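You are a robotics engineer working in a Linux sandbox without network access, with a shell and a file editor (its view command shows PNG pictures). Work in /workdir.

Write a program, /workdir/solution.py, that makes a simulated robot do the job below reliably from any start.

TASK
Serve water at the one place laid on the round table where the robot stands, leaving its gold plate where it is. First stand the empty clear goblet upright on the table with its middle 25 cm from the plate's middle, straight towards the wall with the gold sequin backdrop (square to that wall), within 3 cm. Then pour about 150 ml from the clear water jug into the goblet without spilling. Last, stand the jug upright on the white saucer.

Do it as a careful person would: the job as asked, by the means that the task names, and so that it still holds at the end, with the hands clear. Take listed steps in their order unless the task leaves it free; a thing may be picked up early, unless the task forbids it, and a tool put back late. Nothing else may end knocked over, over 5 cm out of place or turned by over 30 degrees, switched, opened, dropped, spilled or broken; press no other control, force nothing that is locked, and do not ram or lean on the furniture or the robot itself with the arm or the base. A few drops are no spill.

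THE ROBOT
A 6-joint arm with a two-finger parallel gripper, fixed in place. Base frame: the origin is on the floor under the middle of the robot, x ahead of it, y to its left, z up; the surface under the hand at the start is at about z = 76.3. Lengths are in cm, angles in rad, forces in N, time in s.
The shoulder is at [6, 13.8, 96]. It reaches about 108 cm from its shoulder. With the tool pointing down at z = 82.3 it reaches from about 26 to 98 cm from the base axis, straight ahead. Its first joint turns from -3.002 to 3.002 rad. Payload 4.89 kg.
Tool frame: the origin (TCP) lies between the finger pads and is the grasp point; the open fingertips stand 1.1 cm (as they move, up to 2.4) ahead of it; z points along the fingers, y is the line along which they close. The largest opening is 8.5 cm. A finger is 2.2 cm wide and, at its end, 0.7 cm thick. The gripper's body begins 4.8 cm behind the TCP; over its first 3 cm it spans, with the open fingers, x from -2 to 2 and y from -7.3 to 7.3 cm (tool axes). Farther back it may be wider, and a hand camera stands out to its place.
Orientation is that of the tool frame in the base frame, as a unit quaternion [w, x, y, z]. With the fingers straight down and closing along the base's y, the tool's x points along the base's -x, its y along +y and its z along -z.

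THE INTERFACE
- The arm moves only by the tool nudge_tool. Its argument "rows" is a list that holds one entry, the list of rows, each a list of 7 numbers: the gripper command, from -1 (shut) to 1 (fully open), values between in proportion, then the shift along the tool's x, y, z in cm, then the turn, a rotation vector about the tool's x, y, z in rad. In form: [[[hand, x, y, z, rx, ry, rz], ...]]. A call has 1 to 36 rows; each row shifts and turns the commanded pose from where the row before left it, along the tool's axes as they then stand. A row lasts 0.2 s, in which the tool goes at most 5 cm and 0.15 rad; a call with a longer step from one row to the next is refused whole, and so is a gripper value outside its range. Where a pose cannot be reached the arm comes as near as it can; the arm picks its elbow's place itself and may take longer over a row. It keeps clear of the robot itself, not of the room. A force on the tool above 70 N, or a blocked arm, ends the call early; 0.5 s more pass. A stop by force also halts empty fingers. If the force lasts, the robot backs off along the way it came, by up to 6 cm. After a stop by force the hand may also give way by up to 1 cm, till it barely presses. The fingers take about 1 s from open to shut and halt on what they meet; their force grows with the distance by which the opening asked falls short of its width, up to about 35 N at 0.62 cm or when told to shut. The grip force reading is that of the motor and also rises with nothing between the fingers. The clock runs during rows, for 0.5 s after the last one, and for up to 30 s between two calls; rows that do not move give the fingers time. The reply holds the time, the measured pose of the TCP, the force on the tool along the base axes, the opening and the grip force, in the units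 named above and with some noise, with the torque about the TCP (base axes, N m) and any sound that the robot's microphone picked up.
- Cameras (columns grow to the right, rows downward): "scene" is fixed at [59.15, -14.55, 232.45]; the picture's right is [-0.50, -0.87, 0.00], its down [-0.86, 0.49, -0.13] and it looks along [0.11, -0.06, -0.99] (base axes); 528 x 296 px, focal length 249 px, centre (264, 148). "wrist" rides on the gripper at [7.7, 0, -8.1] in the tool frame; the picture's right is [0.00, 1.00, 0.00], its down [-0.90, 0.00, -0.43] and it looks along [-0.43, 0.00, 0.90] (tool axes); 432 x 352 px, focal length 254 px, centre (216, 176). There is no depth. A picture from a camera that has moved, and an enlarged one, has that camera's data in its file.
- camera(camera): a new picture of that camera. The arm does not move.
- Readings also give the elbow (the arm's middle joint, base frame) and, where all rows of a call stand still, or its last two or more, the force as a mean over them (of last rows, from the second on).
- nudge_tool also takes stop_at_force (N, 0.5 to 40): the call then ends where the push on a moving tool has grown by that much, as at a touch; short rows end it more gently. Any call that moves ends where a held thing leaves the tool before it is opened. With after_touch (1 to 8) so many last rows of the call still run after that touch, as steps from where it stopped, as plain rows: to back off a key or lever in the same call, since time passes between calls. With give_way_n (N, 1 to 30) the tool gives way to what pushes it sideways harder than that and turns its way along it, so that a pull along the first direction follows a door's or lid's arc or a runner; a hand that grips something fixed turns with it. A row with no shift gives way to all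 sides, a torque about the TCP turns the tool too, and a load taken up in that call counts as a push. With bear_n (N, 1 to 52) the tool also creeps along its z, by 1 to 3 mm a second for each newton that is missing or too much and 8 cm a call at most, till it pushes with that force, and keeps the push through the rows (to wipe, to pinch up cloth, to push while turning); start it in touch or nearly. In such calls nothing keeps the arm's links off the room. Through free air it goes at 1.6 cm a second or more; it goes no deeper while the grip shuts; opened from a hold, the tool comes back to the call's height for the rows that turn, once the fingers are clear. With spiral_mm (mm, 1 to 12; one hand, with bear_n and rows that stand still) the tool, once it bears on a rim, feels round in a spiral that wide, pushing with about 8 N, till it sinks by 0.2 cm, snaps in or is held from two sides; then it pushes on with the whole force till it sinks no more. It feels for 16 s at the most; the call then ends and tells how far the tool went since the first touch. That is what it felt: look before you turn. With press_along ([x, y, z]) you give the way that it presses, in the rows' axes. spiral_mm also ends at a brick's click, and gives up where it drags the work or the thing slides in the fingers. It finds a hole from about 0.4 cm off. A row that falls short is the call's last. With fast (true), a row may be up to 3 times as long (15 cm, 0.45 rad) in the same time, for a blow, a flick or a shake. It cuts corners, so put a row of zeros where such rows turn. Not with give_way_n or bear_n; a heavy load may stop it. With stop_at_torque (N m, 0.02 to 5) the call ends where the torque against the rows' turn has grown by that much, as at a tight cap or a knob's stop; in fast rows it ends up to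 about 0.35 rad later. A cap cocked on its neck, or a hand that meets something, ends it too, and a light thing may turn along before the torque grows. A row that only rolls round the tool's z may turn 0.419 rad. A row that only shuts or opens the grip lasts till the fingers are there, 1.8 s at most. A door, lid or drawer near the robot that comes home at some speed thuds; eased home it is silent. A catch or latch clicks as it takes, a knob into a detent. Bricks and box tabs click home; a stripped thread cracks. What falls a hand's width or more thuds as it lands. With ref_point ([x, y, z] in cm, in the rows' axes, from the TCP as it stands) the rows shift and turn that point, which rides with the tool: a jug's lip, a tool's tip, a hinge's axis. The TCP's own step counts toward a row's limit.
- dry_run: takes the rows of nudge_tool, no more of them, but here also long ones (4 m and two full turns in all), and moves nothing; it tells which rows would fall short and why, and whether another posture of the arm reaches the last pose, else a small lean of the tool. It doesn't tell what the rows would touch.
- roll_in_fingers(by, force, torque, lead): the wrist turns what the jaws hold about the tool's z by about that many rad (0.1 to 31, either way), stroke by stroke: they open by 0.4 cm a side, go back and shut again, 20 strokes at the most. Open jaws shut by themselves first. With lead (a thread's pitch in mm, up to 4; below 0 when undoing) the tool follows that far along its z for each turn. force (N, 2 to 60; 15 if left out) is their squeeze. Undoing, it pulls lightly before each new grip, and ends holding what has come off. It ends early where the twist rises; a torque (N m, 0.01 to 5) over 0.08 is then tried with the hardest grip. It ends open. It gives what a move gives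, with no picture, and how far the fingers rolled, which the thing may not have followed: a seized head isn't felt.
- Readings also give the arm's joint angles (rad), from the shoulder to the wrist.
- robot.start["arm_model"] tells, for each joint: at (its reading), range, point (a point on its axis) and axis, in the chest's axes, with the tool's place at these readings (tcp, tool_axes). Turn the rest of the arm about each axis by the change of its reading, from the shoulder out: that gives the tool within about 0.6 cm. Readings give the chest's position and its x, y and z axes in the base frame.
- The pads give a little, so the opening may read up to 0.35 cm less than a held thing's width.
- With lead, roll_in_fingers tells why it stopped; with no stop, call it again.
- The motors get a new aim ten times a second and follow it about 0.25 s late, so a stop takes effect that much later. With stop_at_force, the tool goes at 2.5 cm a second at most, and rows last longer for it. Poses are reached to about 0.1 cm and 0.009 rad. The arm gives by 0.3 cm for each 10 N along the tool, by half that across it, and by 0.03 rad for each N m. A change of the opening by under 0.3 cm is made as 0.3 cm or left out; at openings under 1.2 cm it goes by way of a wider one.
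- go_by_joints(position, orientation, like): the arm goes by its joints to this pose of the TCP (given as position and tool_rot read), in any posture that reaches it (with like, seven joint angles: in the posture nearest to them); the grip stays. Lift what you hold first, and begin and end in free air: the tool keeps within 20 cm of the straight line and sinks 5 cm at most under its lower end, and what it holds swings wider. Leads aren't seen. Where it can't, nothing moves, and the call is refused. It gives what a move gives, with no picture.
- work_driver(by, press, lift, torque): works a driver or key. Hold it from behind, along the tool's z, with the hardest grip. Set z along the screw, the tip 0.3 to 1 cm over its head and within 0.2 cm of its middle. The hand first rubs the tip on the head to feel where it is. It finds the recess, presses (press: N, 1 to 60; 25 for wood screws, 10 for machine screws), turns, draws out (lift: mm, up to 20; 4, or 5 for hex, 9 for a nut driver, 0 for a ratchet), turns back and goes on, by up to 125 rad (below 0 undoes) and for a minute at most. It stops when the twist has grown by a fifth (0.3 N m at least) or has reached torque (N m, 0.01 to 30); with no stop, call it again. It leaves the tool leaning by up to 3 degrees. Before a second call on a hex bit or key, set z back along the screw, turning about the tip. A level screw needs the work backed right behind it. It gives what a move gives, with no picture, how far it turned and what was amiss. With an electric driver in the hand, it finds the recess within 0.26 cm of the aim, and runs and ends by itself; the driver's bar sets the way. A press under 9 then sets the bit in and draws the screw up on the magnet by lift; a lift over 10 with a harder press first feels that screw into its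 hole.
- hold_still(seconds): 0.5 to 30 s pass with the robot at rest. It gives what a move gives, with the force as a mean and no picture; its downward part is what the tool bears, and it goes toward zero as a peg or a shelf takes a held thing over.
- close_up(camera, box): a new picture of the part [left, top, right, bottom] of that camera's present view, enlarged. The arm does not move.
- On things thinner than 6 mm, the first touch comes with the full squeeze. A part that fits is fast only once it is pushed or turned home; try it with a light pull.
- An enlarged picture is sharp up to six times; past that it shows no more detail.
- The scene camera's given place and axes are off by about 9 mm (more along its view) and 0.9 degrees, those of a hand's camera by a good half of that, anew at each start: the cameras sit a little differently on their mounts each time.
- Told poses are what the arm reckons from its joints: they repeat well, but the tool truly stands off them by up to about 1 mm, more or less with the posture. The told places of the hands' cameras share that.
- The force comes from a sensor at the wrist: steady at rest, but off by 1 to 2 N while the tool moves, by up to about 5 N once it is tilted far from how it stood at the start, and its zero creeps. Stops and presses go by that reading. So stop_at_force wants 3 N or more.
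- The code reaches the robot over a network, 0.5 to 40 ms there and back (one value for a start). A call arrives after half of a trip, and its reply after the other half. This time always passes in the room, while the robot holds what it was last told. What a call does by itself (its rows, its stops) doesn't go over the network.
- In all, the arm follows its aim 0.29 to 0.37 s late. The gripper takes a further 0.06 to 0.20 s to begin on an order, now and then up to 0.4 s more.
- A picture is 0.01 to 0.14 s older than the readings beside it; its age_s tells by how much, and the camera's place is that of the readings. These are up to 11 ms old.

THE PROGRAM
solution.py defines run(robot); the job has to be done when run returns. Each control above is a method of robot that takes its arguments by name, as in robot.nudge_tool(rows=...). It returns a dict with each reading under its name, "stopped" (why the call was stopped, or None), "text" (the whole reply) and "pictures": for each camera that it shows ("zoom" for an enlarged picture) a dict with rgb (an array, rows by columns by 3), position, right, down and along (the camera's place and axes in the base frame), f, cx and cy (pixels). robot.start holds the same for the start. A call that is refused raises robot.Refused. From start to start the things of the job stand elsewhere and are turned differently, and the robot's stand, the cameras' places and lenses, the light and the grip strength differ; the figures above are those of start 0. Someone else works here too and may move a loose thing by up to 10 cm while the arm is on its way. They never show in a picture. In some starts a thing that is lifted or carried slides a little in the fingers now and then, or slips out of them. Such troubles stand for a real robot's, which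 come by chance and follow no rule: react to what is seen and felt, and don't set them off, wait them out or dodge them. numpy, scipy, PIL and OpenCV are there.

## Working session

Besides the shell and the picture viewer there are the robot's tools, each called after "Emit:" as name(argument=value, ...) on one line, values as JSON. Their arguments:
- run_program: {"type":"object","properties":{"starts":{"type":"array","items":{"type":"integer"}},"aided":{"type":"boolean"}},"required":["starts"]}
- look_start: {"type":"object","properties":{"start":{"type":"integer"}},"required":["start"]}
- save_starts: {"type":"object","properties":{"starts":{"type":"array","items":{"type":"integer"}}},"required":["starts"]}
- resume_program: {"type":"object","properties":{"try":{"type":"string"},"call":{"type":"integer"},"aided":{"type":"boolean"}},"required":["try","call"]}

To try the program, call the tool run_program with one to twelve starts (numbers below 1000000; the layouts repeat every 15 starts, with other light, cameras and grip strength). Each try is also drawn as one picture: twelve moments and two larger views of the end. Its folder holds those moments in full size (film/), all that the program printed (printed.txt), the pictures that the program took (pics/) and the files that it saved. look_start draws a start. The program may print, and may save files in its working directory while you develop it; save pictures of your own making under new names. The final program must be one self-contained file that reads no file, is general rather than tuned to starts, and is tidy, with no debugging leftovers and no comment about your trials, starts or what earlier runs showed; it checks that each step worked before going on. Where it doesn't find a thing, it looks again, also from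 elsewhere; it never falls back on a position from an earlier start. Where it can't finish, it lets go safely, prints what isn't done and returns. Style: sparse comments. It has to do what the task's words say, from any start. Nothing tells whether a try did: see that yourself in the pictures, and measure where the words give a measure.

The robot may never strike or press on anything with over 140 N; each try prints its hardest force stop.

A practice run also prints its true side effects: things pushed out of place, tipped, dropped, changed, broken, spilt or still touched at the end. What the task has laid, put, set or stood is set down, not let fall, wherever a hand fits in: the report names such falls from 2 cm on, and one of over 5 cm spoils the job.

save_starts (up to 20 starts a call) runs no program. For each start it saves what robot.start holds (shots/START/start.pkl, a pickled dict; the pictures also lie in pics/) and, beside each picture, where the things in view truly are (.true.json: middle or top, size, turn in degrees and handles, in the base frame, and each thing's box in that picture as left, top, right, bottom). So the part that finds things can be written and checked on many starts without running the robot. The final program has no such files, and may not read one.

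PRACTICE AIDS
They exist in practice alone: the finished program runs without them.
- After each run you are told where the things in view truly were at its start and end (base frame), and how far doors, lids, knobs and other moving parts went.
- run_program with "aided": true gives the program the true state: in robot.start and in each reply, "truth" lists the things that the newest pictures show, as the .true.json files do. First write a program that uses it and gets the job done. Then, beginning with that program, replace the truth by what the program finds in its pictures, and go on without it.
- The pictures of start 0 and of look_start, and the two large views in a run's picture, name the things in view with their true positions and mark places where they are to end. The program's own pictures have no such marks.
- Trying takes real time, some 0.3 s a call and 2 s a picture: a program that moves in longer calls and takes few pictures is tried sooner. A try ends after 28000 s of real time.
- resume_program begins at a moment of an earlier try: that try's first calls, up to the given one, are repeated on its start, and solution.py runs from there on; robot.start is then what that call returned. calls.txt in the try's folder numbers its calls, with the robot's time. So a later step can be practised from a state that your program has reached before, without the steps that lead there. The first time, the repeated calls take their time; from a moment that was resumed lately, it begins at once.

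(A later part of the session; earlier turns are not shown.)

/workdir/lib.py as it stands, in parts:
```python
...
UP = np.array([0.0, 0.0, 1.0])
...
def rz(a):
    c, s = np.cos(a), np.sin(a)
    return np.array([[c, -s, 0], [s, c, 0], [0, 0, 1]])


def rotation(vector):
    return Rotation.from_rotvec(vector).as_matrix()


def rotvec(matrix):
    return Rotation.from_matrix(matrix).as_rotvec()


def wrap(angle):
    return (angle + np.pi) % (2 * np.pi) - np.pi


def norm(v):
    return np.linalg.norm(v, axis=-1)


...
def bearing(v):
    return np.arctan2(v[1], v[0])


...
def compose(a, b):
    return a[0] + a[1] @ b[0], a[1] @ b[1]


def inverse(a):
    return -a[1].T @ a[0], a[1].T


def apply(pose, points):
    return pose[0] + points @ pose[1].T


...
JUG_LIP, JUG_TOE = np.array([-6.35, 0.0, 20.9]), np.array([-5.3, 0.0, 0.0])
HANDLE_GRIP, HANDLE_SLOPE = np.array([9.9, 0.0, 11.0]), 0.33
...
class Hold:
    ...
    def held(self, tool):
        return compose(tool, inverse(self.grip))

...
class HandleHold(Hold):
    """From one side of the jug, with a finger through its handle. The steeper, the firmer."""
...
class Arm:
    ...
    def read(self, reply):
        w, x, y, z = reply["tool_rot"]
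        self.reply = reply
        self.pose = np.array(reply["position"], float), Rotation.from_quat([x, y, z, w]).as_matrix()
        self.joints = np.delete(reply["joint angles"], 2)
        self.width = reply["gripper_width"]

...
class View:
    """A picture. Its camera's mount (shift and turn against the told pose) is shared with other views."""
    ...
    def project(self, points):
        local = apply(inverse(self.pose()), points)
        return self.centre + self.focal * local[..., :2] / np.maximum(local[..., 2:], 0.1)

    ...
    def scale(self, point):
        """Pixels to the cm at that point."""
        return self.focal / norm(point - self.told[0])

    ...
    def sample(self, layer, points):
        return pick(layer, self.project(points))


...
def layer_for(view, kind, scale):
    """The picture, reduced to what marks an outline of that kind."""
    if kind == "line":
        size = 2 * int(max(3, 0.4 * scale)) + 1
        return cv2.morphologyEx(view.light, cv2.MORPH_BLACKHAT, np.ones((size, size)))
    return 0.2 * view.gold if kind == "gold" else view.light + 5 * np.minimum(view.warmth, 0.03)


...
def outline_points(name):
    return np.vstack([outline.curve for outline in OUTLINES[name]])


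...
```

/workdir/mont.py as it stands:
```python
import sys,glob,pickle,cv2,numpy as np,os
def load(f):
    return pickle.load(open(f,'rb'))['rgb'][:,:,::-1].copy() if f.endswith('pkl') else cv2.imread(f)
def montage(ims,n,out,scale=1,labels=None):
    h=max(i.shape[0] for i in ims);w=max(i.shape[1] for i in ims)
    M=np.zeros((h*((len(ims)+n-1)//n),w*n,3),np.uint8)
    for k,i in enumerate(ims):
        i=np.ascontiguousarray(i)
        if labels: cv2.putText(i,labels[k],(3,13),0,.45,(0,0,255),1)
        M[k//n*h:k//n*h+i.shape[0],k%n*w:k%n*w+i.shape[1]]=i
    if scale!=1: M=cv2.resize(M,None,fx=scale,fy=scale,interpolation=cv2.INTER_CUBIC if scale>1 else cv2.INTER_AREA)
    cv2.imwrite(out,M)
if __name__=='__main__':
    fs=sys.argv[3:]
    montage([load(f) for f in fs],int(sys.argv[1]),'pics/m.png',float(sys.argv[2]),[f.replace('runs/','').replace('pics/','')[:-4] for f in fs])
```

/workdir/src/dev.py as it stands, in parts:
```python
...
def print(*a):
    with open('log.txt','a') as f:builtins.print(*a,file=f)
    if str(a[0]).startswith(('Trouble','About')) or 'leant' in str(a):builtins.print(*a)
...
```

View /workdir/pics/m.png

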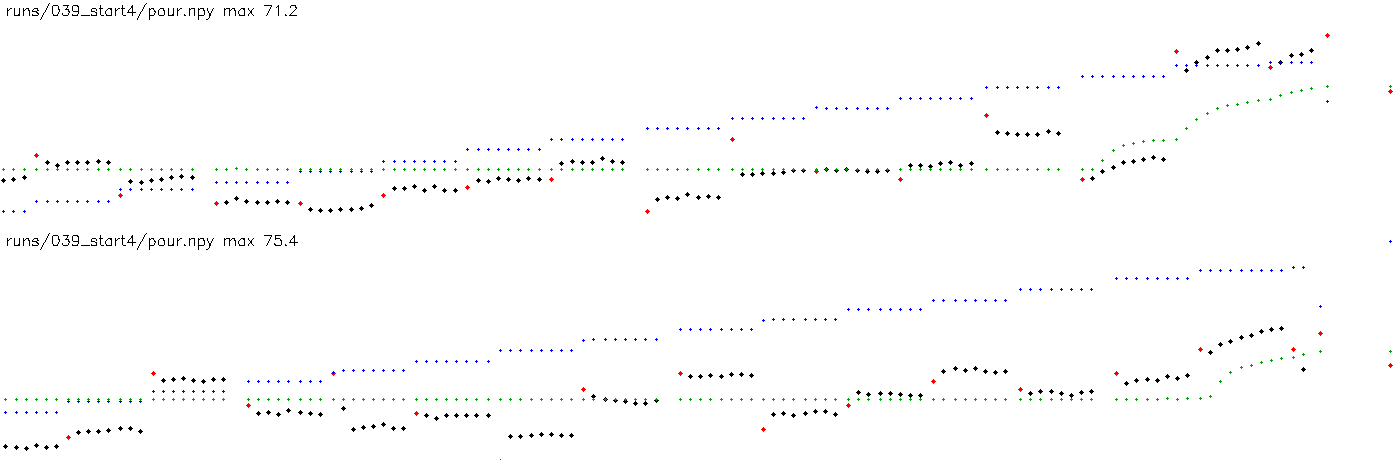

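```bash
cd /workdir && cat > w2.py <<'E'
import glob,re,pickle,sys
for d in sorted(sum((glob.glob(a) for a in sys.argv[1:]),[])):
    try:L=open(d+'/log.txt').read().split('\n')
    except:continue
    out='';ns=False;cur=[]
    for l in L:
        if 'load not seen' in l:ns=True
        m=re.search(r'watch_load jug w ([\d.]+).*?\] tilt ([-\d.]+)',l)
        if m:
            w=round(float(m.group(1))*100)
            if w>100:cur.append(('%d'%w if not cur or abs(w-lw)>3 else '')+('x' if ns else '.'));lw=w if len(cur[-1])>1 else lw
            ns=False
        m=re.search(r'take jug (\(.*?\) [\d.]{3})',l)
        if m:out+=' '+m.group(1).replace(' ','')+' '
        if 'pour served' in l:cur.append('P')
        if 'let_go' in l:out+=''.join(cur);cur=[]
    T=pickle.load(open(sorted(glob.glob(d+'/v*.pkl'))[-1],'rb'))['truth'].get('jug')
    print(d[5:].replace('start',''),out,T and T['tilt'] or '')
E
python3 w2.py 'runs/03[0-9]*'; python3 mont.py 3 .9 runs/039_start4/v{296,299,304,355,397,439}_scene*
```

```text
030_30  (1,0)0.6 151....P165.. 
030_31  (-1,0)0.8 145....P.. 
030_32  (1,3)0.7 152...144.P.. 
030_33  (1,3)0.7 143....P.. 
030_34  (-1,0)0.6 145....P.. 
030_35  (-1,3)0.7 144... (-1,3)0.7 144.xxPx. 
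030_36  (-1,3)0.7 157.151..143.P.. 
030_37  (-1,3)0.7 151...143.P.. 
030_40  (1,0)0.6 145....P.. 
030_41  (-1,3)0.7 145....P.. 
030_42  (1,3)0.7 144.153.... 
030_43  (1,3)0.6 147....P.. 
031_20  (-1,3)0.7 144.xxxxxxxPxx 
031_32  (1,3)0.6 148..152.148.144...P.. 
031_35  (-1,3)0.7 144...xxx.P.. 
031_37  (-1,3)0.7 157..x151x143xxxP.. 
031_38  (1,3)0.6 145......P... 
031_39  (1,0)0.6 144.......P.. 
031_42  (1,3)0.7 144.....153. (1,3)0.7 147...... (1,3)0.7 147......141.P147.. 
031_44  (1,0)0.6 147.......P.. 
031_45  (1,0)0.6 144.151......P.. 
031_46  (-1,0)0.7 144.....x.P.. 
031_49  (-1,3)0.7 148...xxx.P... 
031_52  (-1,3)0.7 151...143xxx.P.. 
032_42  (1,3)0.7 144.......P.153. (1,0)0.7 144... 2
033_1  (-1,0)0.9 149.143... (-1,0)0.8 143.......P... (-1,0)0.8 143..... 44
033_10  (1,0)0.6  46
033_12  (1,3)0.8 148.... (1,3)0.8 148...144....P... (1,3)0.8 144... 1
033_2  (1,3)0.6 144... (1,3)0.6 144.......P.... (1,3)0.8 144.... 2
033_3  (1,3)0.8 152.... (1,0)0.8 152.xxx143xxxP.... (1,0)0.8 143.... 4
033_9  (1,0)0.6 144xx. (1,0)0.7 144.......Pxx. (1,0)0.8 144... 2
036_1  (-1,0)0.9 143..... (-1,3)0.8 143........P... (-1,0)0.8 140... 2
036_10  (1,0)0.6 143..... 
036_11  (-1,3)0.8 143.... (-1,3)0.8 143..xxxxxP... (-1,0)0.8 143xxx 3
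036_13  (1,3)0.6 144.... (1,3)0.8 144.......P... (1,0)0.8 144... 
036_14  (1,0)0.6 143.... (1,3)0.8 143...xxx.P... (1,0)0.8 143... 3
036_4  (-1,0)0.6 166.... (-1,3)0.6 155.159xx152x144xx.Pxx152. (-1,0)0.8 152.148.. 1
036_5  (-1,3)0.8 149.143... (-1,3)0.8 149.143..xx.Pxx. (-1,0)0.8 143xxx 3
036_6  (-1,3)0.6 144.... (-1,3)0.7 157...147....P... (-1,3)0.8 144... 2
036_7  (-1,3)0.9 143.... (-1,3)0.8 143......P... (-1,0)0.8 143... 2
036_8  (1,3)0.6 143.... (1,0)0.8 140...xxxxP... (1,0)0.8 143... 2
037_14  (1,0)0.6 143.......P.. 1
037_5  (-1,3)0.8 149.143...xx.Px. 
037_8  (1,3)0.6 143.......P.. 6
039_1  (-1,0)0.9 149...143....P. (-1,0)0.8 143.......P.. 1
039_11  (-1,3)0.8 143..xxxxxP.. (-1,3)0.8 143..xxxxxPx. 2
039_12  (1,3)0.8 144.140...144...P.. (-1,0)0.8 144.148... (-1,3)0.8 144.......P.. 2
039_14  (1,0)0.6 143......P.. (1,3)0.8 152.143......P.. 1
039_2  (1,3)0.8 140.......P.. (1,3)0.8 151.144..140....P.. 1
039_4  (-1,3)0.6 155..xx144xx.P148x. (-1,3)0.7 181xx.166x159x144x155.P166.. 4
039_69  (1,0)0.6 144.......P.. (1,0)0.8 144...140...144.P.. 3
039_7  (-1,3)0.9 143......P.. (-1,3)0.8 156...150..143..P.. 3
```

View /workdir/pics/m.png

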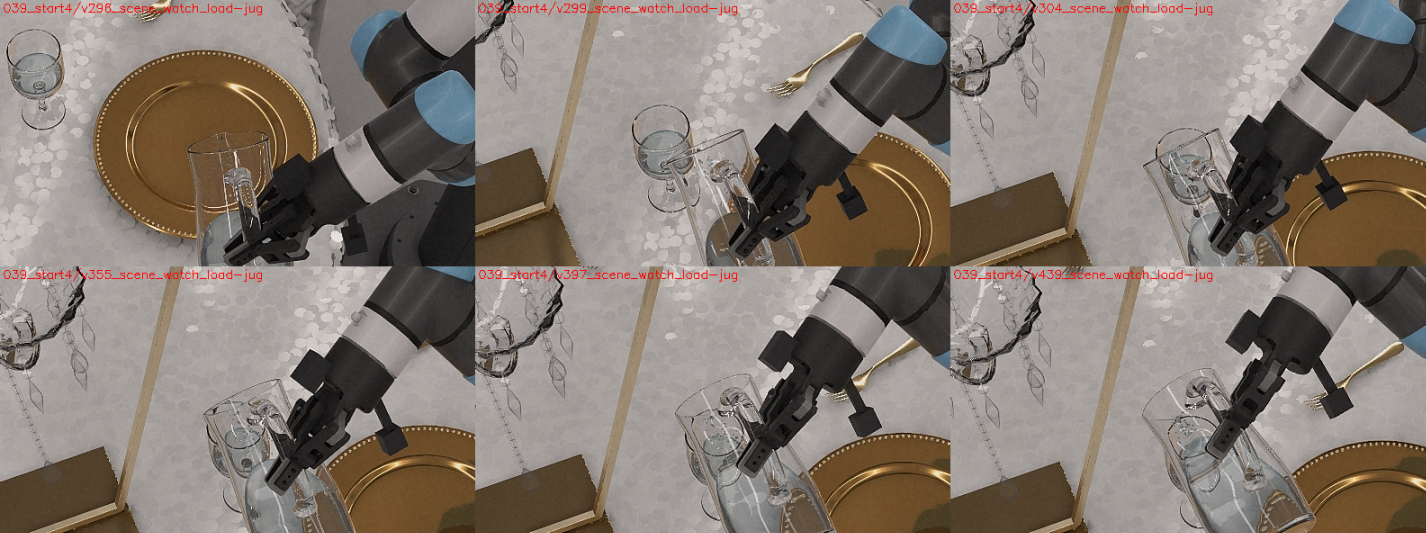

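```bash
cd /workdir && cat src/g_fit.py; cat > w3.py <<'E'
import glob,re,pickle
def unseen(pat):
    out=[]
    for d in sorted(glob.glob(pat)):
        try:L=open(d+'/log.txt').read()
        except:continue
        for m in re.finditer(r'load not seen\n\[(\d+) t',L):out+=glob.glob(d+'/v%03d_scene_watch*'%int(m.group(1)))
    return out
if __name__=='__main__':
    from mont import *
    from lib import *
    fs=[unseen('runs/'+p)[k] for p,k in (('039_start4',-2),('039_start11',3),('037_start5',1),('031_start37',-2),('031_start20',5))]
    ims=[]
    for f in fs:
        P=pickle.load(open(f,'rb'));v=View(P,'scene',P['mounts'])
        ims+=[load(f),cv2.cvtColor(np.uint8(np.clip(255-layer_for(v,'line',9)*900,0,255)),cv2.COLOR_GRAY2BGR),cv2.cvtColor(np.uint8(np.clip(128+v.warmth*2500,0,255)),cv2.COLOR_GRAY2BGR)]
    montage(ims,3,'pics/m.png',1)
E
python3 w3.py; ls k*.py h*.py; grep -l held_pose *.py
```

```text
class Sighting:
    """Where a view shows the outlines of a thing that is within reach (cm) of a pose."""

    def __init__(self, view, name, pose, reach):
        self.view = view
        self.count = len(outline_points(name))
        parts = [self.follow(outline, apply(pose, outline.curve), reach) for outline in OUTLINES[name]]
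        self.points, self.pixels, self.normals, self.slack = map(np.concatenate, zip(*parts))

    def follow(self, outline, points, reach):
        scale = self.view.scale(points.mean(axis=0))
        pixels = self.view.project(points)
        normals = across(pixels)
        width, limit = max(1.0, 0.1 * scale), max(reach * scale, 2.5)
        offsets = np.arange(-limit - 3 * width, limit + 3 * width, width / 4)
        spots = pixels[:, None] + offsets[:, None] * normals[:, None]
        along = width * (normals[:, ::-1] * [1, -1])[:, None]
        layer = layer_for(self.view, outline.kind, scale)
        profile = np.mean([pick(layer, spots + t * along) for t in (-1.5, 0, 1.5)], axis=0)
        order = 2 if outline.kind == "line" else 1
        strength = np.nan_to_num(-4 ** order * gaussian_filter1d(profile, 4, order=order))
        strength *= np.clip(1 - 0.4 * (offsets / limit) ** 2, 0, 1)
        best = offsets[strength.argmax(axis=1)]
        clear = (strength.max(axis=1) > 0.15 * outline.contrast) & (np.abs(best) < limit)
        slack = np.full(len(points), max(0.5, outline.slack * scale))
        return [part[clear] for part in (outline.curve, pixels + best[:, None] * normals, normals, slack)]

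    def misfit(self, pose, most=2):
        """How far each point is seen from where the pose puts it, levelling off for strays."""
        off = np.sum((self.view.project(apply(pose, self.points)) - self.pixels) * self.normals, axis=1) / self.slack
        return off / np.hypot(1, off / most)

    def support(self, pose):
        """The share of the outlines that is seen where the pose puts it."""
        return np.sum(np.abs(self.misfit(pose)) < 1) / self.count


def fit_outlines(view, name, pose_of, start, doubt, distance_doubt, guess):
    """Adjusts the values from which pose_of makes a thing's pose, until its outlines fit the view.

    Returns the values, their support and the sighting.
    """
    def seen_pose(x):  # the last unknown takes up an error in the camera's distance
        place, axes = pose_of(start + x[:-1] * doubt)
        return place + x[-1] * distance_doubt * ray / norm(ray), axes

    def misfit(x):
        return np.concatenate([sighting.misfit(seen_pose(x)), x])

    ray = apply(pose_of(start), OUTLINES[name][0].curve[0, 2] * UP) - view.pose()[0]
    change = np.append((guess - start) / (doubt + 1e-9), 0)
    for reach in (0.8, 0.5, 0.5):
        sighting = Sighting(view, name, seen_pose(change), reach)
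        change = least_squares(misfit, change, ftol=1e-4).x
    return start + change[:-1] * doubt, sighting.support(seen_pose(change)), sighting


def outline_points(name):
    return np.vstack([outline.curve for outline in OUTLINES[name]])


def line_darkness(view, name, poses):
    """For each pose of a glass thing, how dark a line the view shows along its outlines."""
    spots = np.array([apply(pose, outline_points(name)) for pose in poses])
    scale = view.scale(spots[0, 0])
    layer = cv2.GaussianBlur(np.minimum(layer_for(view, "line", scale), 0.6), (0, 0), 0.2 * scale)
    return np.nan_to_num(view.sample(layer, spots)).mean(axis=1)


def freedom(name):
    """The scales on which a thing's x, y and yaw are fitted; round things have no yaw."""
    return np.array([1, 1, 0.2 * (name == "jug")])


def sight(view, name, place):
    """Fits a standing thing to one view. Returns its place, the support and the sighting."""
    def pose_of(values):
        return standing([*values, place[3]])

    if name == "jug":
        shifts = level_grid(place, 0.3, 0.3, 0)[..., :2].reshape(-1, 2)
        places = np.array([[*shift, yaw, place[3]] for shift in shifts for yaw in np.arange(-np.pi, np.pi, 0.07)])
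        place = places[line_darkness(view, name, map(standing, places)).argmax()]
    values, support, sighting = fit_outlines(view, name, pose_of, place[:3], freedom(name), 0.5, guess=place[:3])
    return np.array([*values, place[3]]), support, sighting


def peaks(match, count, spacing):
    match = match.copy()
    for _ in range(count):
        column, row = cv2.minMaxLoc(match)[3]
        yield row, column
        cv2.circle(match, (column, row), spacing, -9, -1)


h3.py
h4.py
h5.py
h6.py
h7.py
k0.py
k1.py
k10.py
k11.py
k2.py
k3.py
k4.py
k5.py
k6.py
k7.py
k8.py
k9.py
h3.py
h5.py
h6.py
h7.py
lib.py
solution.py
```

View /workdir/pics/m.png

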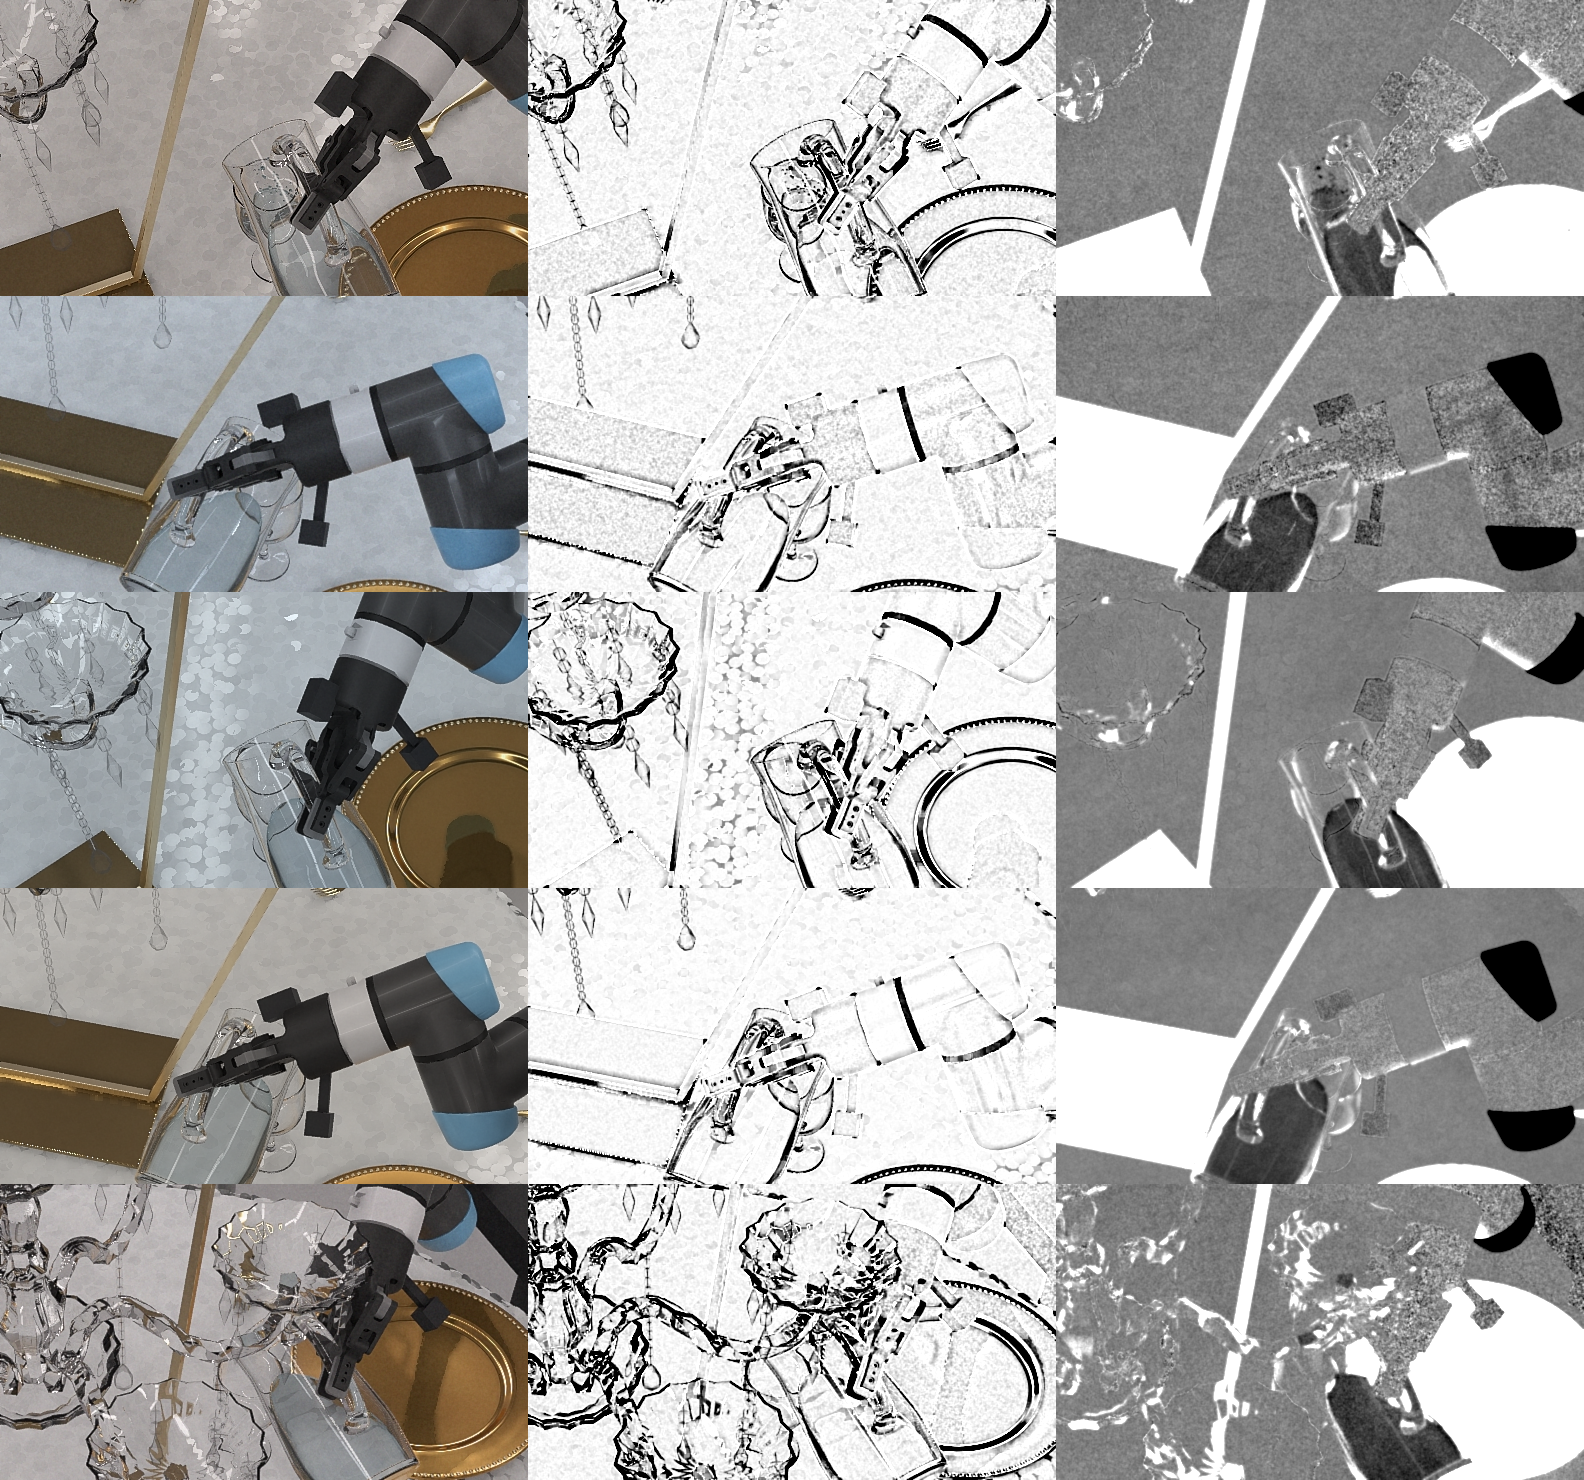

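```bash
cd /workdir && cat > w4.py <<'E'
import glob,re,pickle
from lib import *
np.set_printoptions(precision=2,suppress=True,linewidth=200)
R=[]
for d in sorted(glob.glob('runs/03*')):
    try:L=open(d+'/log.txt').read().split('\n')
    except:continue
    fs=sorted(glob.glob(d+'/v*.pkl'));ns=False;seq=[];hold=None
    for l in L:
        if 'load not seen' in l:ns=True
        m=re.search(r'\[(\d+) t=\d+\] watch_load jug w ([\d.]+)',l)
        if m:
            nx=[f for f in fs if int(f.split('/v')[1][:3])>int(m.group(1))]
            if not ns and nx and float(m.group(2))>1:
                g=pickle.load(open(nx[0],'rb'))['grip']
                if g:seq.append((float(m.group(2)),g))
            ns=False
        m=re.search(r'take jug \((.*?), (.)\) ([\d.]+)',l)
        if m:hold=int(m.group(1)),round(float(m.group(3)),1),np.pi*(m.group(2)=='3')
        if 'let_go' in l:
            for (w0,g0),(w1,g1) in zip(seq,seq[1:]):
                if abs(w1-w0)>.045:
                    D=compose(g0,inverse(g1))  # jug motion in the jug frame
                    lip=apply(D,JUG_LIP)-JUG_LIP;s=hold[0];P=HandleHold(*hold,1).planned
                    dev=[apply(compose(P,inverse(g)),JUG_LIP)-JUG_LIP for g in (g0,g1)]
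                    rt=rotvec(g1[1].T@g0[1])*([-1,-1,1] if hold[2] else 1)
                    print(d[5:],s,hold[1],w0,w1,'rot/cm',rt/(w1-w0)*[s,1,s],'lip/cm',(lip*[1,s,1]/(w1-w0)).round(),'dev',*[v*[1,s,1] for v in dev])
            seq=[]
E
python3 w4.py
```

```text
030_start30 1 0.6 1.51 1.65 rot/cm [-0.44 -1.05  0.28] lip/cm [ 1. 12.  1.] dev [-0.56 -0.52 -1.21] [-0.54  1.16 -1.27]
030_start32 1 0.8 1.52 1.44 rot/cm [-0.07 -0.07 -0.28] lip/cm [-2. -2. -3.] dev [-0.43 -1.31 -1.07] [-0.28 -1.1  -0.82]
030_start36 -1 0.8 1.57 1.51 rot/cm [-0.1  0.2  0.2] lip/cm [ 0.  4. -1.] dev [ 0.04 -0.95  0.04] [ 0.04 -1.16  0.08]
030_start36 -1 0.8 1.48 1.43 rot/cm [-0.1   0.16 -0.02] lip/cm [-1.  3. -2.] dev [ 0.06 -1.3   0.1 ] [ 0.14 -1.46  0.21]
030_start37 -1 0.8 1.51 1.43 rot/cm [-1.67  0.03 -1.57] lip/cm [-25.  -4. -24.] dev [-1.72 -2.72 -3.12] [-0.3  -2.16 -0.77]
030_start42 1 0.8 1.44 1.53 rot/cm [ 0.57 -0.09  0.14] lip/cm [ 3. -3. -1.] dev [-0.09 -2.02 -0.81] [ 0.22 -2.26 -0.85]
031_start37 -1 0.8 1.57 1.43 rot/cm [-0.17  0.   -0.17] lip/cm [-2. -1. -3.] dev [-0.67 -1.72 -1.17] [-0.4  -1.52 -0.77]
031_start42 1 0.8 1.41 1.47 rot/cm [ 0.59 -0.26  0.44] lip/cm [ 6. -1. -1.] dev [ 0.04 -2.22 -0.94] [ 0.42 -2.24 -0.97]
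031_start45 1 0.6 1.44 1.51 rot/cm [-0.32 -1.26  0.19] lip/cm [-1.  3. -5.] dev [-0.45  0.02 -0.83] [-0.53  0.26 -1.18]
031_start49 -1 0.8 1.45 1.51 rot/cm [ 0.9  -0.65  0.03] lip/cm [ 5. -2. -4.] dev [-0.   -1.89 -0.67] [ 0.34 -1.97 -0.9 ]
031_start52 -1 0.8 1.48 1.43 rot/cm [-0.16  2.89 -0.34] lip/cm [ -4. -15.  -1.] dev [ 0.07 -1.62 -0.13] [ 0.19 -0.83 -0.1 ]
033_start1 -1 0.9 1.49 1.43 rot/cm [-0.06  0.09  0.2 ] lip/cm [ 1.  4. -2.] dev [-0.08 -0.58 -0.66] [-0.11 -0.85 -0.56]
033_start3 1 0.8 1.52 1.43 rot/cm [-0.29  0.75 -0.52] lip/cm [-5. -6. -7.] dev [-0.17 -1.63 -0.8 ] [ 0.19 -1.08 -0.19]
036_start4 -1 0.6 1.55 1.44 rot/cm [-0.02 -0.11 -0.41] lip/cm [-3. -6. -5.] dev [-0.77 -0.67 -1.36] [-0.47 -0.04 -0.79]
036_start5 -1 0.8 1.49 1.43 rot/cm [-0.4   0.27  0.79] lip/cm [ 1. 19.  1.] dev [-0.01 -1.49 -0.64] [ 0.05 -2.61 -0.68]
036_start5 -1 0.8 1.49 1.43 rot/cm [-0.39  0.2   0.33] lip/cm [-1. 10. -1.] dev [-0.2  -1.53 -0.7 ] [-0.09 -2.1  -0.64]
036_start6 -1 0.7 1.57 1.47 rot/cm [-0.27  0.67 -0.26] lip/cm [-4. -1. -4.] dev [-0.2  -1.21 -0.99] [ 0.17 -1.09 -0.56]
037_start5 -1 0.8 1.49 1.43 rot/cm [-0.53  0.3   0.89] lip/cm [ 1. 20.  2.] dev [-0.03 -1.25 -0.74] [ 0.03 -2.46 -0.82]
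039_start1 -1 0.9 1.49 1.43 rot/cm [-0.02  0.03  0.03] lip/cm [-0.  1. -1.] dev [ 0.   -0.96 -0.43] [ 0.01 -0.99 -0.36]
039_start14 1 0.8 1.52 1.43 rot/cm [-0.25 -0.06  0.24] lip/cm [-0.  5.  1.] dev [-0.29 -1.74 -0.72] [-0.23 -2.22 -0.8 ]
039_start2 1 0.8 1.51 1.44 rot/cm [-0.7   0.2   0.49] lip/cm [-2. 15. -2.] dev [-0.07 -0.87 -0.26] [ 0.16 -1.88 -0.11]
039_start4 -1 0.6 1.55 1.44 rot/cm [-0.14  0.07 -0.27] lip/cm [-3. -3. -4.] dev [-0.75 -0.48 -1.38] [-0.47 -0.17 -0.87]
039_start4 -1 0.7 1.81 1.55 rot/cm [-0.13  0.5  -0.2 ] lip/cm [-2. -1. -1.] dev [-1.11  1.15 -1.89] [-0.69  1.55 -1.57]
039_start4 -1 0.7 1.55 1.66 rot/cm [-0.14 -0.45 -0.03] lip/cm [-1.  3. -3.] dev [-0.69  1.55 -1.57] [-0.82  1.81 -1.99]
039_start7 -1 0.8 1.5 1.43 rot/cm [-0.04 -0.07 -0.34] lip/cm [-3. -3. -4.] dev [-0.43 -1.69 -0.44] [-0.28 -1.43 -0.16]
```

```bash
cd /workdir && cat > w5.py <<'E'
import glob,re,pickle,sys
from lib import *
np.set_printoptions(precision=1,suppress=True,linewidth=200)
def true_pose(P):
    """Jug pose from the truth's middle, turn and tilt, with the handle between the pads."""
    t=P['truth']['jug'];p0=compose(P['tool'],inverse(P['grip']))
    def pose(x):return compose(compose(P['tool'],(x[:3],rotation(x[3:]))),inverse(P['grip']))
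    def f(x):
        p=pose(x);h=apply(inverse(P['tool']),apply(p,HANDLE_GRIP))
        return [*(apply(p,np.array([2.2,0,10.5]))-t['centre'])/.08,wrap(bearing(p[1][:,0])-np.radians(t['yaw']))/.007,(np.arccos(p[1][2,2])-np.radians(t['tilt']))/.007,h[1]/.15,*x[:3]/.5,*x[3:]/.2]
    return pose(least_squares(f,np.zeros(6)).x)
if __name__=='__main__':
  for d in sorted(sum((glob.glob(a) for a in sys.argv[1:]),[])):
    try:L=open(d+'/log.txt').read()
    except:continue
    fs=sorted(glob.glob(d+'/v*watch*.pkl'))
    for m in re.finditer(r'\[(\d+) t=\d+\] pour served',L):
        c=[f for f in fs if int(f.split('/v')[1][:3])<=int(m.group(1))]
        P,Q=[pickle.load(open(f,'rb')) for f in c[-2:]]
        if not P['truth']:continue
        P['grip']=Q['grip'];p0=compose(P['tool'],inverse(P['grip']));p=true_pose(P)
        yaw=bearing(p0[1][:,1])-np.pi/2
        print(d[5:],'unseen' if 'not seen\n[%d '%int(c[-2].split('/v')[1][:3]) in L else 'seen  ',(apply(p,JUG_LIP)-apply(p0,JUG_LIP))@rz(yaw),P['truth']['jug']['tilt'])
E
python3 w5.py 'runs/03[2-9]*'
```

```text
032_start42 seen   [-0.3  0.2  0.5] 71
033_start1 seen   [ 0.1 -0.   0.2] 72
033_start12 seen   [0.1 0.3 0.2] 71
033_start2 seen   [ 0.1 -0.5  0.4] 71
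033_start3 unseen [ 0.1 -0.3  0.2] 70
033_start9 seen   [-0.6  0.5  0.4] 73
036_start1 seen   [0.1 0.  0.1] 71
036_start11 unseen [0.2 0.5 0.2] 72
036_start13 seen   [0.  0.  0.2] 72
036_start14 unseen [ 0.3 -0.4  0.1] 73
036_start4 unseen [-0.3 -0.8  0.8] 69
036_start5 unseen [-0.2  0.4  0.5] 71
036_start6 seen   [-0.2 -0.1  0.4] 69
036_start7 seen   [0.2 0.1 0. ] 63
036_start8 unseen [ 0.  -0.4  0.2] 72
037_start14 seen   [ 0.1 -0.3  0.2] 71
037_start5 unseen [-0.  -0.5  0. ] 63
037_start8 seen   [ 0.2 -0.2  0.2] 71
039_start1 seen   [0.1 0.1 0.1] 72
039_start1 seen   [ 0.1 -0.   0.2] 72
039_start11 unseen [0.1 0.6 0.2] 71
039_start11 unseen [0.2 0.6 0.3] 71
039_start12 seen   [0.1 0.4 0. ] 71
039_start12 seen   [ 0.2 -0.3  0. ] 72
039_start14 seen   [ 0.1 -0.1  0.2] 63
039_start14 seen   [0.  0.1 0.2] 71
039_start2 seen   [0.1 0.1 0.1] 72
039_start2 seen   [ 0.  -0.   0.2] 72
039_start4 unseen [-0.3 -0.4  0.7] 69
039_start4 unseen [-0.8 -0.3  1.5] 72
039_start69 seen   [0.2 0.  0. ] 72
039_start69 seen   [ 0.2  0.3 -0. ] 73
039_start7 seen   [0.3 0.  0.1] 63
039_start7 seen   [0.2 0.1 0.2] 69
```

```bash
cd /workdir && ls runs/039_start4/film; cat runs/039_start4/printed.txt | tail -5; head -c 1500 src/x2.py; echo; head -c 600 src/x11.py; grep -l "spill" runs/*/*.txt | head; python3 - <<'E'
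import pickle,glob
from mont import *
from lib import *
from w5 import true_pose
ims=[]
for n in (304,397,439):
    f=glob.glob('runs/039_start4/v%d_scene*'%n)[0];P=pickle.load(open(f,'rb'));v=View(P,'scene',P['mounts'])
    im=cv2.resize(load(f),None,fx=3,fy=3,interpolation=cv2.INTER_CUBIC)
    for p,c in ((compose(P['tool'],inverse(P['grip'])),(0,0,255)),(true_pose(P),(0,200,0))):
        for q in v.project(apply(p,outline_points('jug')[::2])):cv2.circle(im,tuple(np.int32(q*3+1)),1,c,-1)
    ims.append(im[200:,600:1120])
    print(P['truth']['jug'])
montage(ims,3,'pics/m.png')
E
```

```text
00_0s.png
01_25s.png
02_63s.png
03_93s.png
04_119s.png
05_166s.png
06_205s.png
07_282s.png
08_354s.png
09_441s.png
10_605s.png
11_652s.png
Trouble: there is too little water in the goblet
About 130 ml served.
def dry(a,poses):
    rows=[];aim=a.aim
    for p in poses:
        s,t=compose(inverse(aim),p);rows.append([1.,*map(float,s),*map(float,rotvec(t))]);aim=p
    return a.robot.dry_run(rows=[rows])['text']
def run(robot):
    a=Arm(robot);th={}
    q=np.array([-1.29,-.3,1.78,-.84,-1.1,-.39])
    a.travel(q,th);print(a.joints)
    for q2,q3 in((-.3,1.78),(-.2,1.78),(-.1,1.78),(-.3,2.0),(-.3,2.2),(-.1,2.),(-.3,1.5)):
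        g=q.copy();g[1:3]=q2,q3
        Q=[q+(g-q)*k/3 for k in(1,2,3)]+[g-[.04*k,0,0,0,0,0] for k in range(1,34)]
        print(q2,q3,np.array([arm_balls(x)[1] for x in Q]).round(0));print(dry(a,[tool_pose(x) for x in Q])[:700])
    q[0]=-1.94
    try:a.travel(q,th)
    except Trouble:pass
    print(a.reply['text']);show(a);a.rest();show(a)

def run(robot):
    a=Arm(robot);a.opening=0;q0=a.joints.copy()
    def go(q,sp=1):a.trace([a.aim]+[tool_pose(x) for x in between(a.joints,q,JOINT_STEP/2)],sp)
    def at(q4,q5):
        q=q0.copy();q[3]=q4;q[2]+=q4-q0[3];q[4]=q5;q[5]=-2.17;return q
    go(at(2.9,2.05));go(at(2.9,2.41))
    for q4 in np.arange(2.9,2.0,-.07):
        go(at(q4,2.41),.5);f=a.rest()
        builtins.print(a.joints,f,a.reply['ft_torque'],[k for k in a.reply if 'leant' in k])
        if any('leant' in k for k in a.reply):break
{'name': 'water jug', 'centre': [39.3, -67.0, 94.1], 'size': [17.5, 11.9, 21.0], 'yaw': 41.0, 'tilt': 52, 'foot_top_z': [80.5, 107.8], 'handles': [[41.5, -65.4, 102.2]]}
{'name': 'water jug', 'centre': [37.1, -66.9, 98.9], 'size': [17.5, 11.9, 21.0], 'yaw': 46.0, 'tilt': 67, 'foot_top_z': [86.6, 111.1], 'handles': [[37.4, -66.5, 107.4]]}
{'name': 'water jug', 'centre': [36.4, -67.7, 100.8], 'size': [17.5, 11.9, 21.0], 'yaw': 52.0, 'tilt': 72, 'foot_top_z': [89.1, 112.4], 'handles': [[36.2, -67.8, 109.3]]}
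```

View /workdir/pics/m.png

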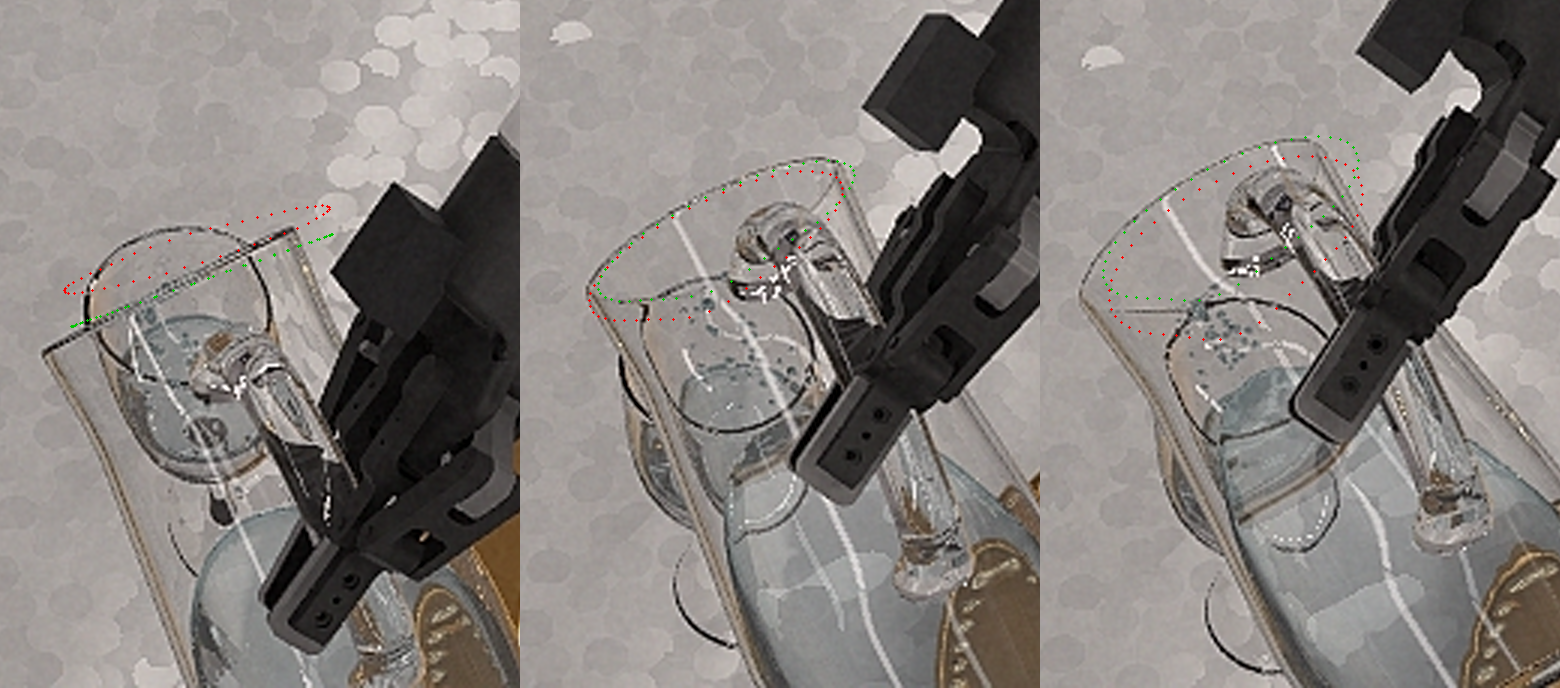

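```bash
cd /workdir && python3 - <<'E'
s=open('w5.py').read()
s=s.replace("wrap(bearing(p[1][:,0])-np.radians(t['yaw']))/.007","wrap(YAW(p[1])-np.radians(t['yaw']))/.007,*(apply(p,HP)-t['handles'][0])/.08")
s=s.replace("def true_pose(P):","HP=np.array([10.25,0,13.3])\ndef YAW(R):return np.arctan2(R[1,0]-R[0,1],R[0,0]+R[1,1])\nCOST=[]\ndef true_pose(P):")
s=s.replace("    return pose(least_squares(f,np.zeros(6)).x)","    r=least_squares(f,np.zeros(6));COST.append(r.fun[:9]);return pose(r.x)")
open('w5.py','w').write(s)
import w5,glob,pickle,numpy as np
from lib import *
np.set_printoptions(precision=2)
D=[P for P in (pickle.load(open(f,'rb')) for f in sorted(glob.glob('runs/039*/v*watch*'))) if P['truth'] and P['width']>1]
for n,y in dict(twist=w5.YAW,x=lambda R:bearing(R[:,0]),y=lambda R:bearing(R[:,1])-np.pi/2,z=lambda R:bearing(-R[:,2])).items():
    w5.YAW=y;w5.COST.clear();T=[w5.true_pose(P) for P in D];C=np.array(w5.COST);print(n,len(C),np.sqrt((C**2).mean(0)),np.mean([apply(inverse(p),np.array(P['truth']['jug']['handles'][0])) for p,P in zip(T,D)],0))
E
```

```text
twist 145 [0.48 0.35 0.28 0.03 0.3  0.2  0.47 0.27 1.56] [10.29 -0.   13.31]
x 145 [0.51 0.38 0.28 0.05 0.29 0.19 0.48 0.28 1.58] [10.28 -0.   13.31]
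y 145 [0.48 0.35 0.28 0.02 0.31 0.2  0.47 0.26 1.55] [10.29 -0.   13.31]
z 145 [0.47 0.34 0.28 0.02 0.32 0.21 0.46 0.26 1.54] [10.29 -0.   13.3 ]
```

```bash
cd /workdir && cat > w6.py <<'E'
import w5,glob,pickle,re,numpy as np
from lib import *
np.set_printoptions(precision=2)
w5.HP[0]=10.29
def cases(pat='runs/03[2-9]*'):
    out=[]
    for d in sorted(glob.glob(pat)):
        try:L=open(d+'/log.txt').read()
        except:continue
        fs=sorted(glob.glob(d+'/v*.pkl'))
        for f,g in zip(fs,fs[1:]):
            if 'watch' in f:
                P=pickle.load(open(f,'rb'));Q=pickle.load(open(g,'rb'))
                if P['truth'] and P['width']>1 and Q['grip']:
                    out.append(dict(P,f=f,after=Q['grip'],seen='not seen\n[%d '%int(f.split('/v')[1][:3]) not in L))
    return out
if __name__=='__main__':
  D=[P for P in cases('runs/039*') if P['seen']]
  for n,y in dict(twist=w5.YAW,x=lambda R:bearing(R[:,0]),y=lambda R:bearing(R[:,1])-np.pi/2,z=lambda R:bearing(-R[:,2])).items():
    w5.YAW=y;E=np.array([apply(inverse(w5.true_pose(P)),apply(compose(P['tool'],inverse(P['after'])),JUG_LIP))-JUG_LIP for P in D]);print(n,E.mean(0),E.std(0))
E
python3 w6.py
```

```text
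twist [-0.15 -0.01  0.07] [0.09 0.39 0.15]
x [-0.15  0.    0.07] [0.1  0.23 0.15]
y [-0.14 -0.02  0.07] [0.09 0.48 0.15]
z [-0.14 -0.02  0.07] [0.1  0.62 0.15]
```

```bash
cd /workdir && sed -i 's/^def YAW(R):.*/def YAW(R):return bearing(R[:,0])/; s/HP=np.array(\[10.25/HP=np.array([10.29/; s#h\[1\]/.15#h[1]/.4#' w5.py && python3 w5.py 'runs/03[2-9]*' | awk '{printf "%s | ", $0; if(NR%3==0)print ""}'; python3 - <<'E'
import pickle,glob
from mont import *
from lib import *
from w6 import cases
from w5 import true_pose
D=cases()
for P in D:P['true']=true_pose(P)
pickle.dump(D,open('/tmp/held.pkl','wb'));print(len(D),sum(P['seen'] for P in D))
acc={k:[] for k in range(4)}
r,z=np.meshgrid(np.arange(-9,9,.05),np.arange(24,-3,-.05))
for P in D:
    v=View(P,'scene',P['mounts']);eye=apply(inverse(P['true']),v.pose()[0]);s=np.cross(eye,UP);s/=norm(s)
    pts=apply(P['true'],r[...,None]*s+z[...,None]*UP)
    k=2*(P['truth']['jug']['tilt']>58)
    acc[k].append(v.sample(np.minimum(layer_for(v,'line',v.scale(P['true'][0])),.4),pts));acc[k+1].append(v.sample(v.light,pts))
ims=[]
for k in acc:
    m=np.nanmedian(acc[k],0);m=np.nan_to_num(255-m*1200 if k%2==0 else 128+(m-np.nanmedian(m))*500)
    im=cv2.cvtColor(np.uint8(np.clip(m,0,255)),cv2.COLOR_GRAY2BGR)
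    for a in (-6,-5,5,6):im[::6,int((a+9)/.05)]=0,0,255
    for a in range(0,22,3):im[int((24-a)/.05),::6]=0,0,255
    ims.append(im)
montage(ims,4,'pics/m.png')
m=np.nanmedian(acc[0]+acc[2],0)
for zz in range(0,21,2):
    row=m[int((24-zz-.5)/.05)];print(zz+.5,[(round(r[0,a+row[a:b].argmax()],2),round(float(row[a:b].max()),2)) for a,b in((40,100),(260,320))])
E
```

```text
032_start42 seen   [-0.3 -0.2  0.5] 71 | 033_start1 seen   [0.1 0.  0.2] 72 | 033_start12 seen   [0.1 0.  0.2] 71 | 
033_start2 seen   [ 0.1 -0.4  0.4] 71 | 033_start3 unseen [ 0.1 -0.2  0.3] 70 | 033_start9 seen   [-0.6  0.2  0.4] 73 | 
036_start1 seen   [ 0.1 -0.   0.2] 71 | 036_start11 unseen [0.2 0.3 0.3] 72 | 036_start13 seen   [ 0.  -0.   0.2] 72 | 
036_start14 unseen [ 0.3 -0.4  0.2] 73 | 036_start4 unseen [-0.3 -0.7  0.8] 69 | 036_start5 unseen [-0.2 -0.1  0.6] 71 | 
036_start6 seen   [-0.2  0.1  0.4] 69 | 036_start7 seen   [ 0.2 -0.   0. ] 63 | 036_start8 unseen [ 0.1 -0.5  0.2] 72 | 
037_start14 seen   [ 0.1 -0.1  0.3] 71 | 037_start5 unseen [ 0.  -0.5  0.1] 63 | 037_start8 seen   [ 0.2 -0.1  0.2] 71 | 
039_start1 seen   [ 0.1 -0.   0.1] 72 | 039_start1 seen   [0.1 0.1 0.3] 72 | 039_start11 unseen [0.2 0.5 0.2] 71 | 
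039_start11 unseen [0.2 0.2 0.3] 71 | 039_start12 seen   [ 0.1 -0.   0.1] 71 | 039_start12 seen   [0.2 0.1 0.1] 72 | 
039_start14 seen   [ 0.1 -0.1  0.2] 63 | 039_start14 seen   [ 0.  -0.3  0.3] 71 | 039_start2 seen   [0.1 0.1 0.1] 72 | 
039_start2 seen   [0.  0.  0.2] 72 | 039_start4 unseen [-0.3 -0.3  0.7] 69 | 039_start4 unseen [-0.7 -1.4  1.5] 72 | 
039_start69 seen   [0.2 0.4 0.1] 72 | 039_start69 seen   [0.2 0.  0. ] 73 | 039_start7 seen   [0.2 0.2 0.1] 63 | 
039_start7 seen   [ 0.3 -0.1  0.2] 69 | 401 338Traceback (most recent call last):
  File "<stdin>", line 15, in <module>
  File "/workdir/lib.py", line 661, in scale
    return self.focal / norm(point - self.told[0])
           ~~~~~~~~~~~^~~~~~~~~~~~~~~~~~~~~~~~~~~~
TypeError: ufunc 'divide' not supported for the input types, and the inputs could not be safely coerced to any supported types according to the casting rule ''safe''
```

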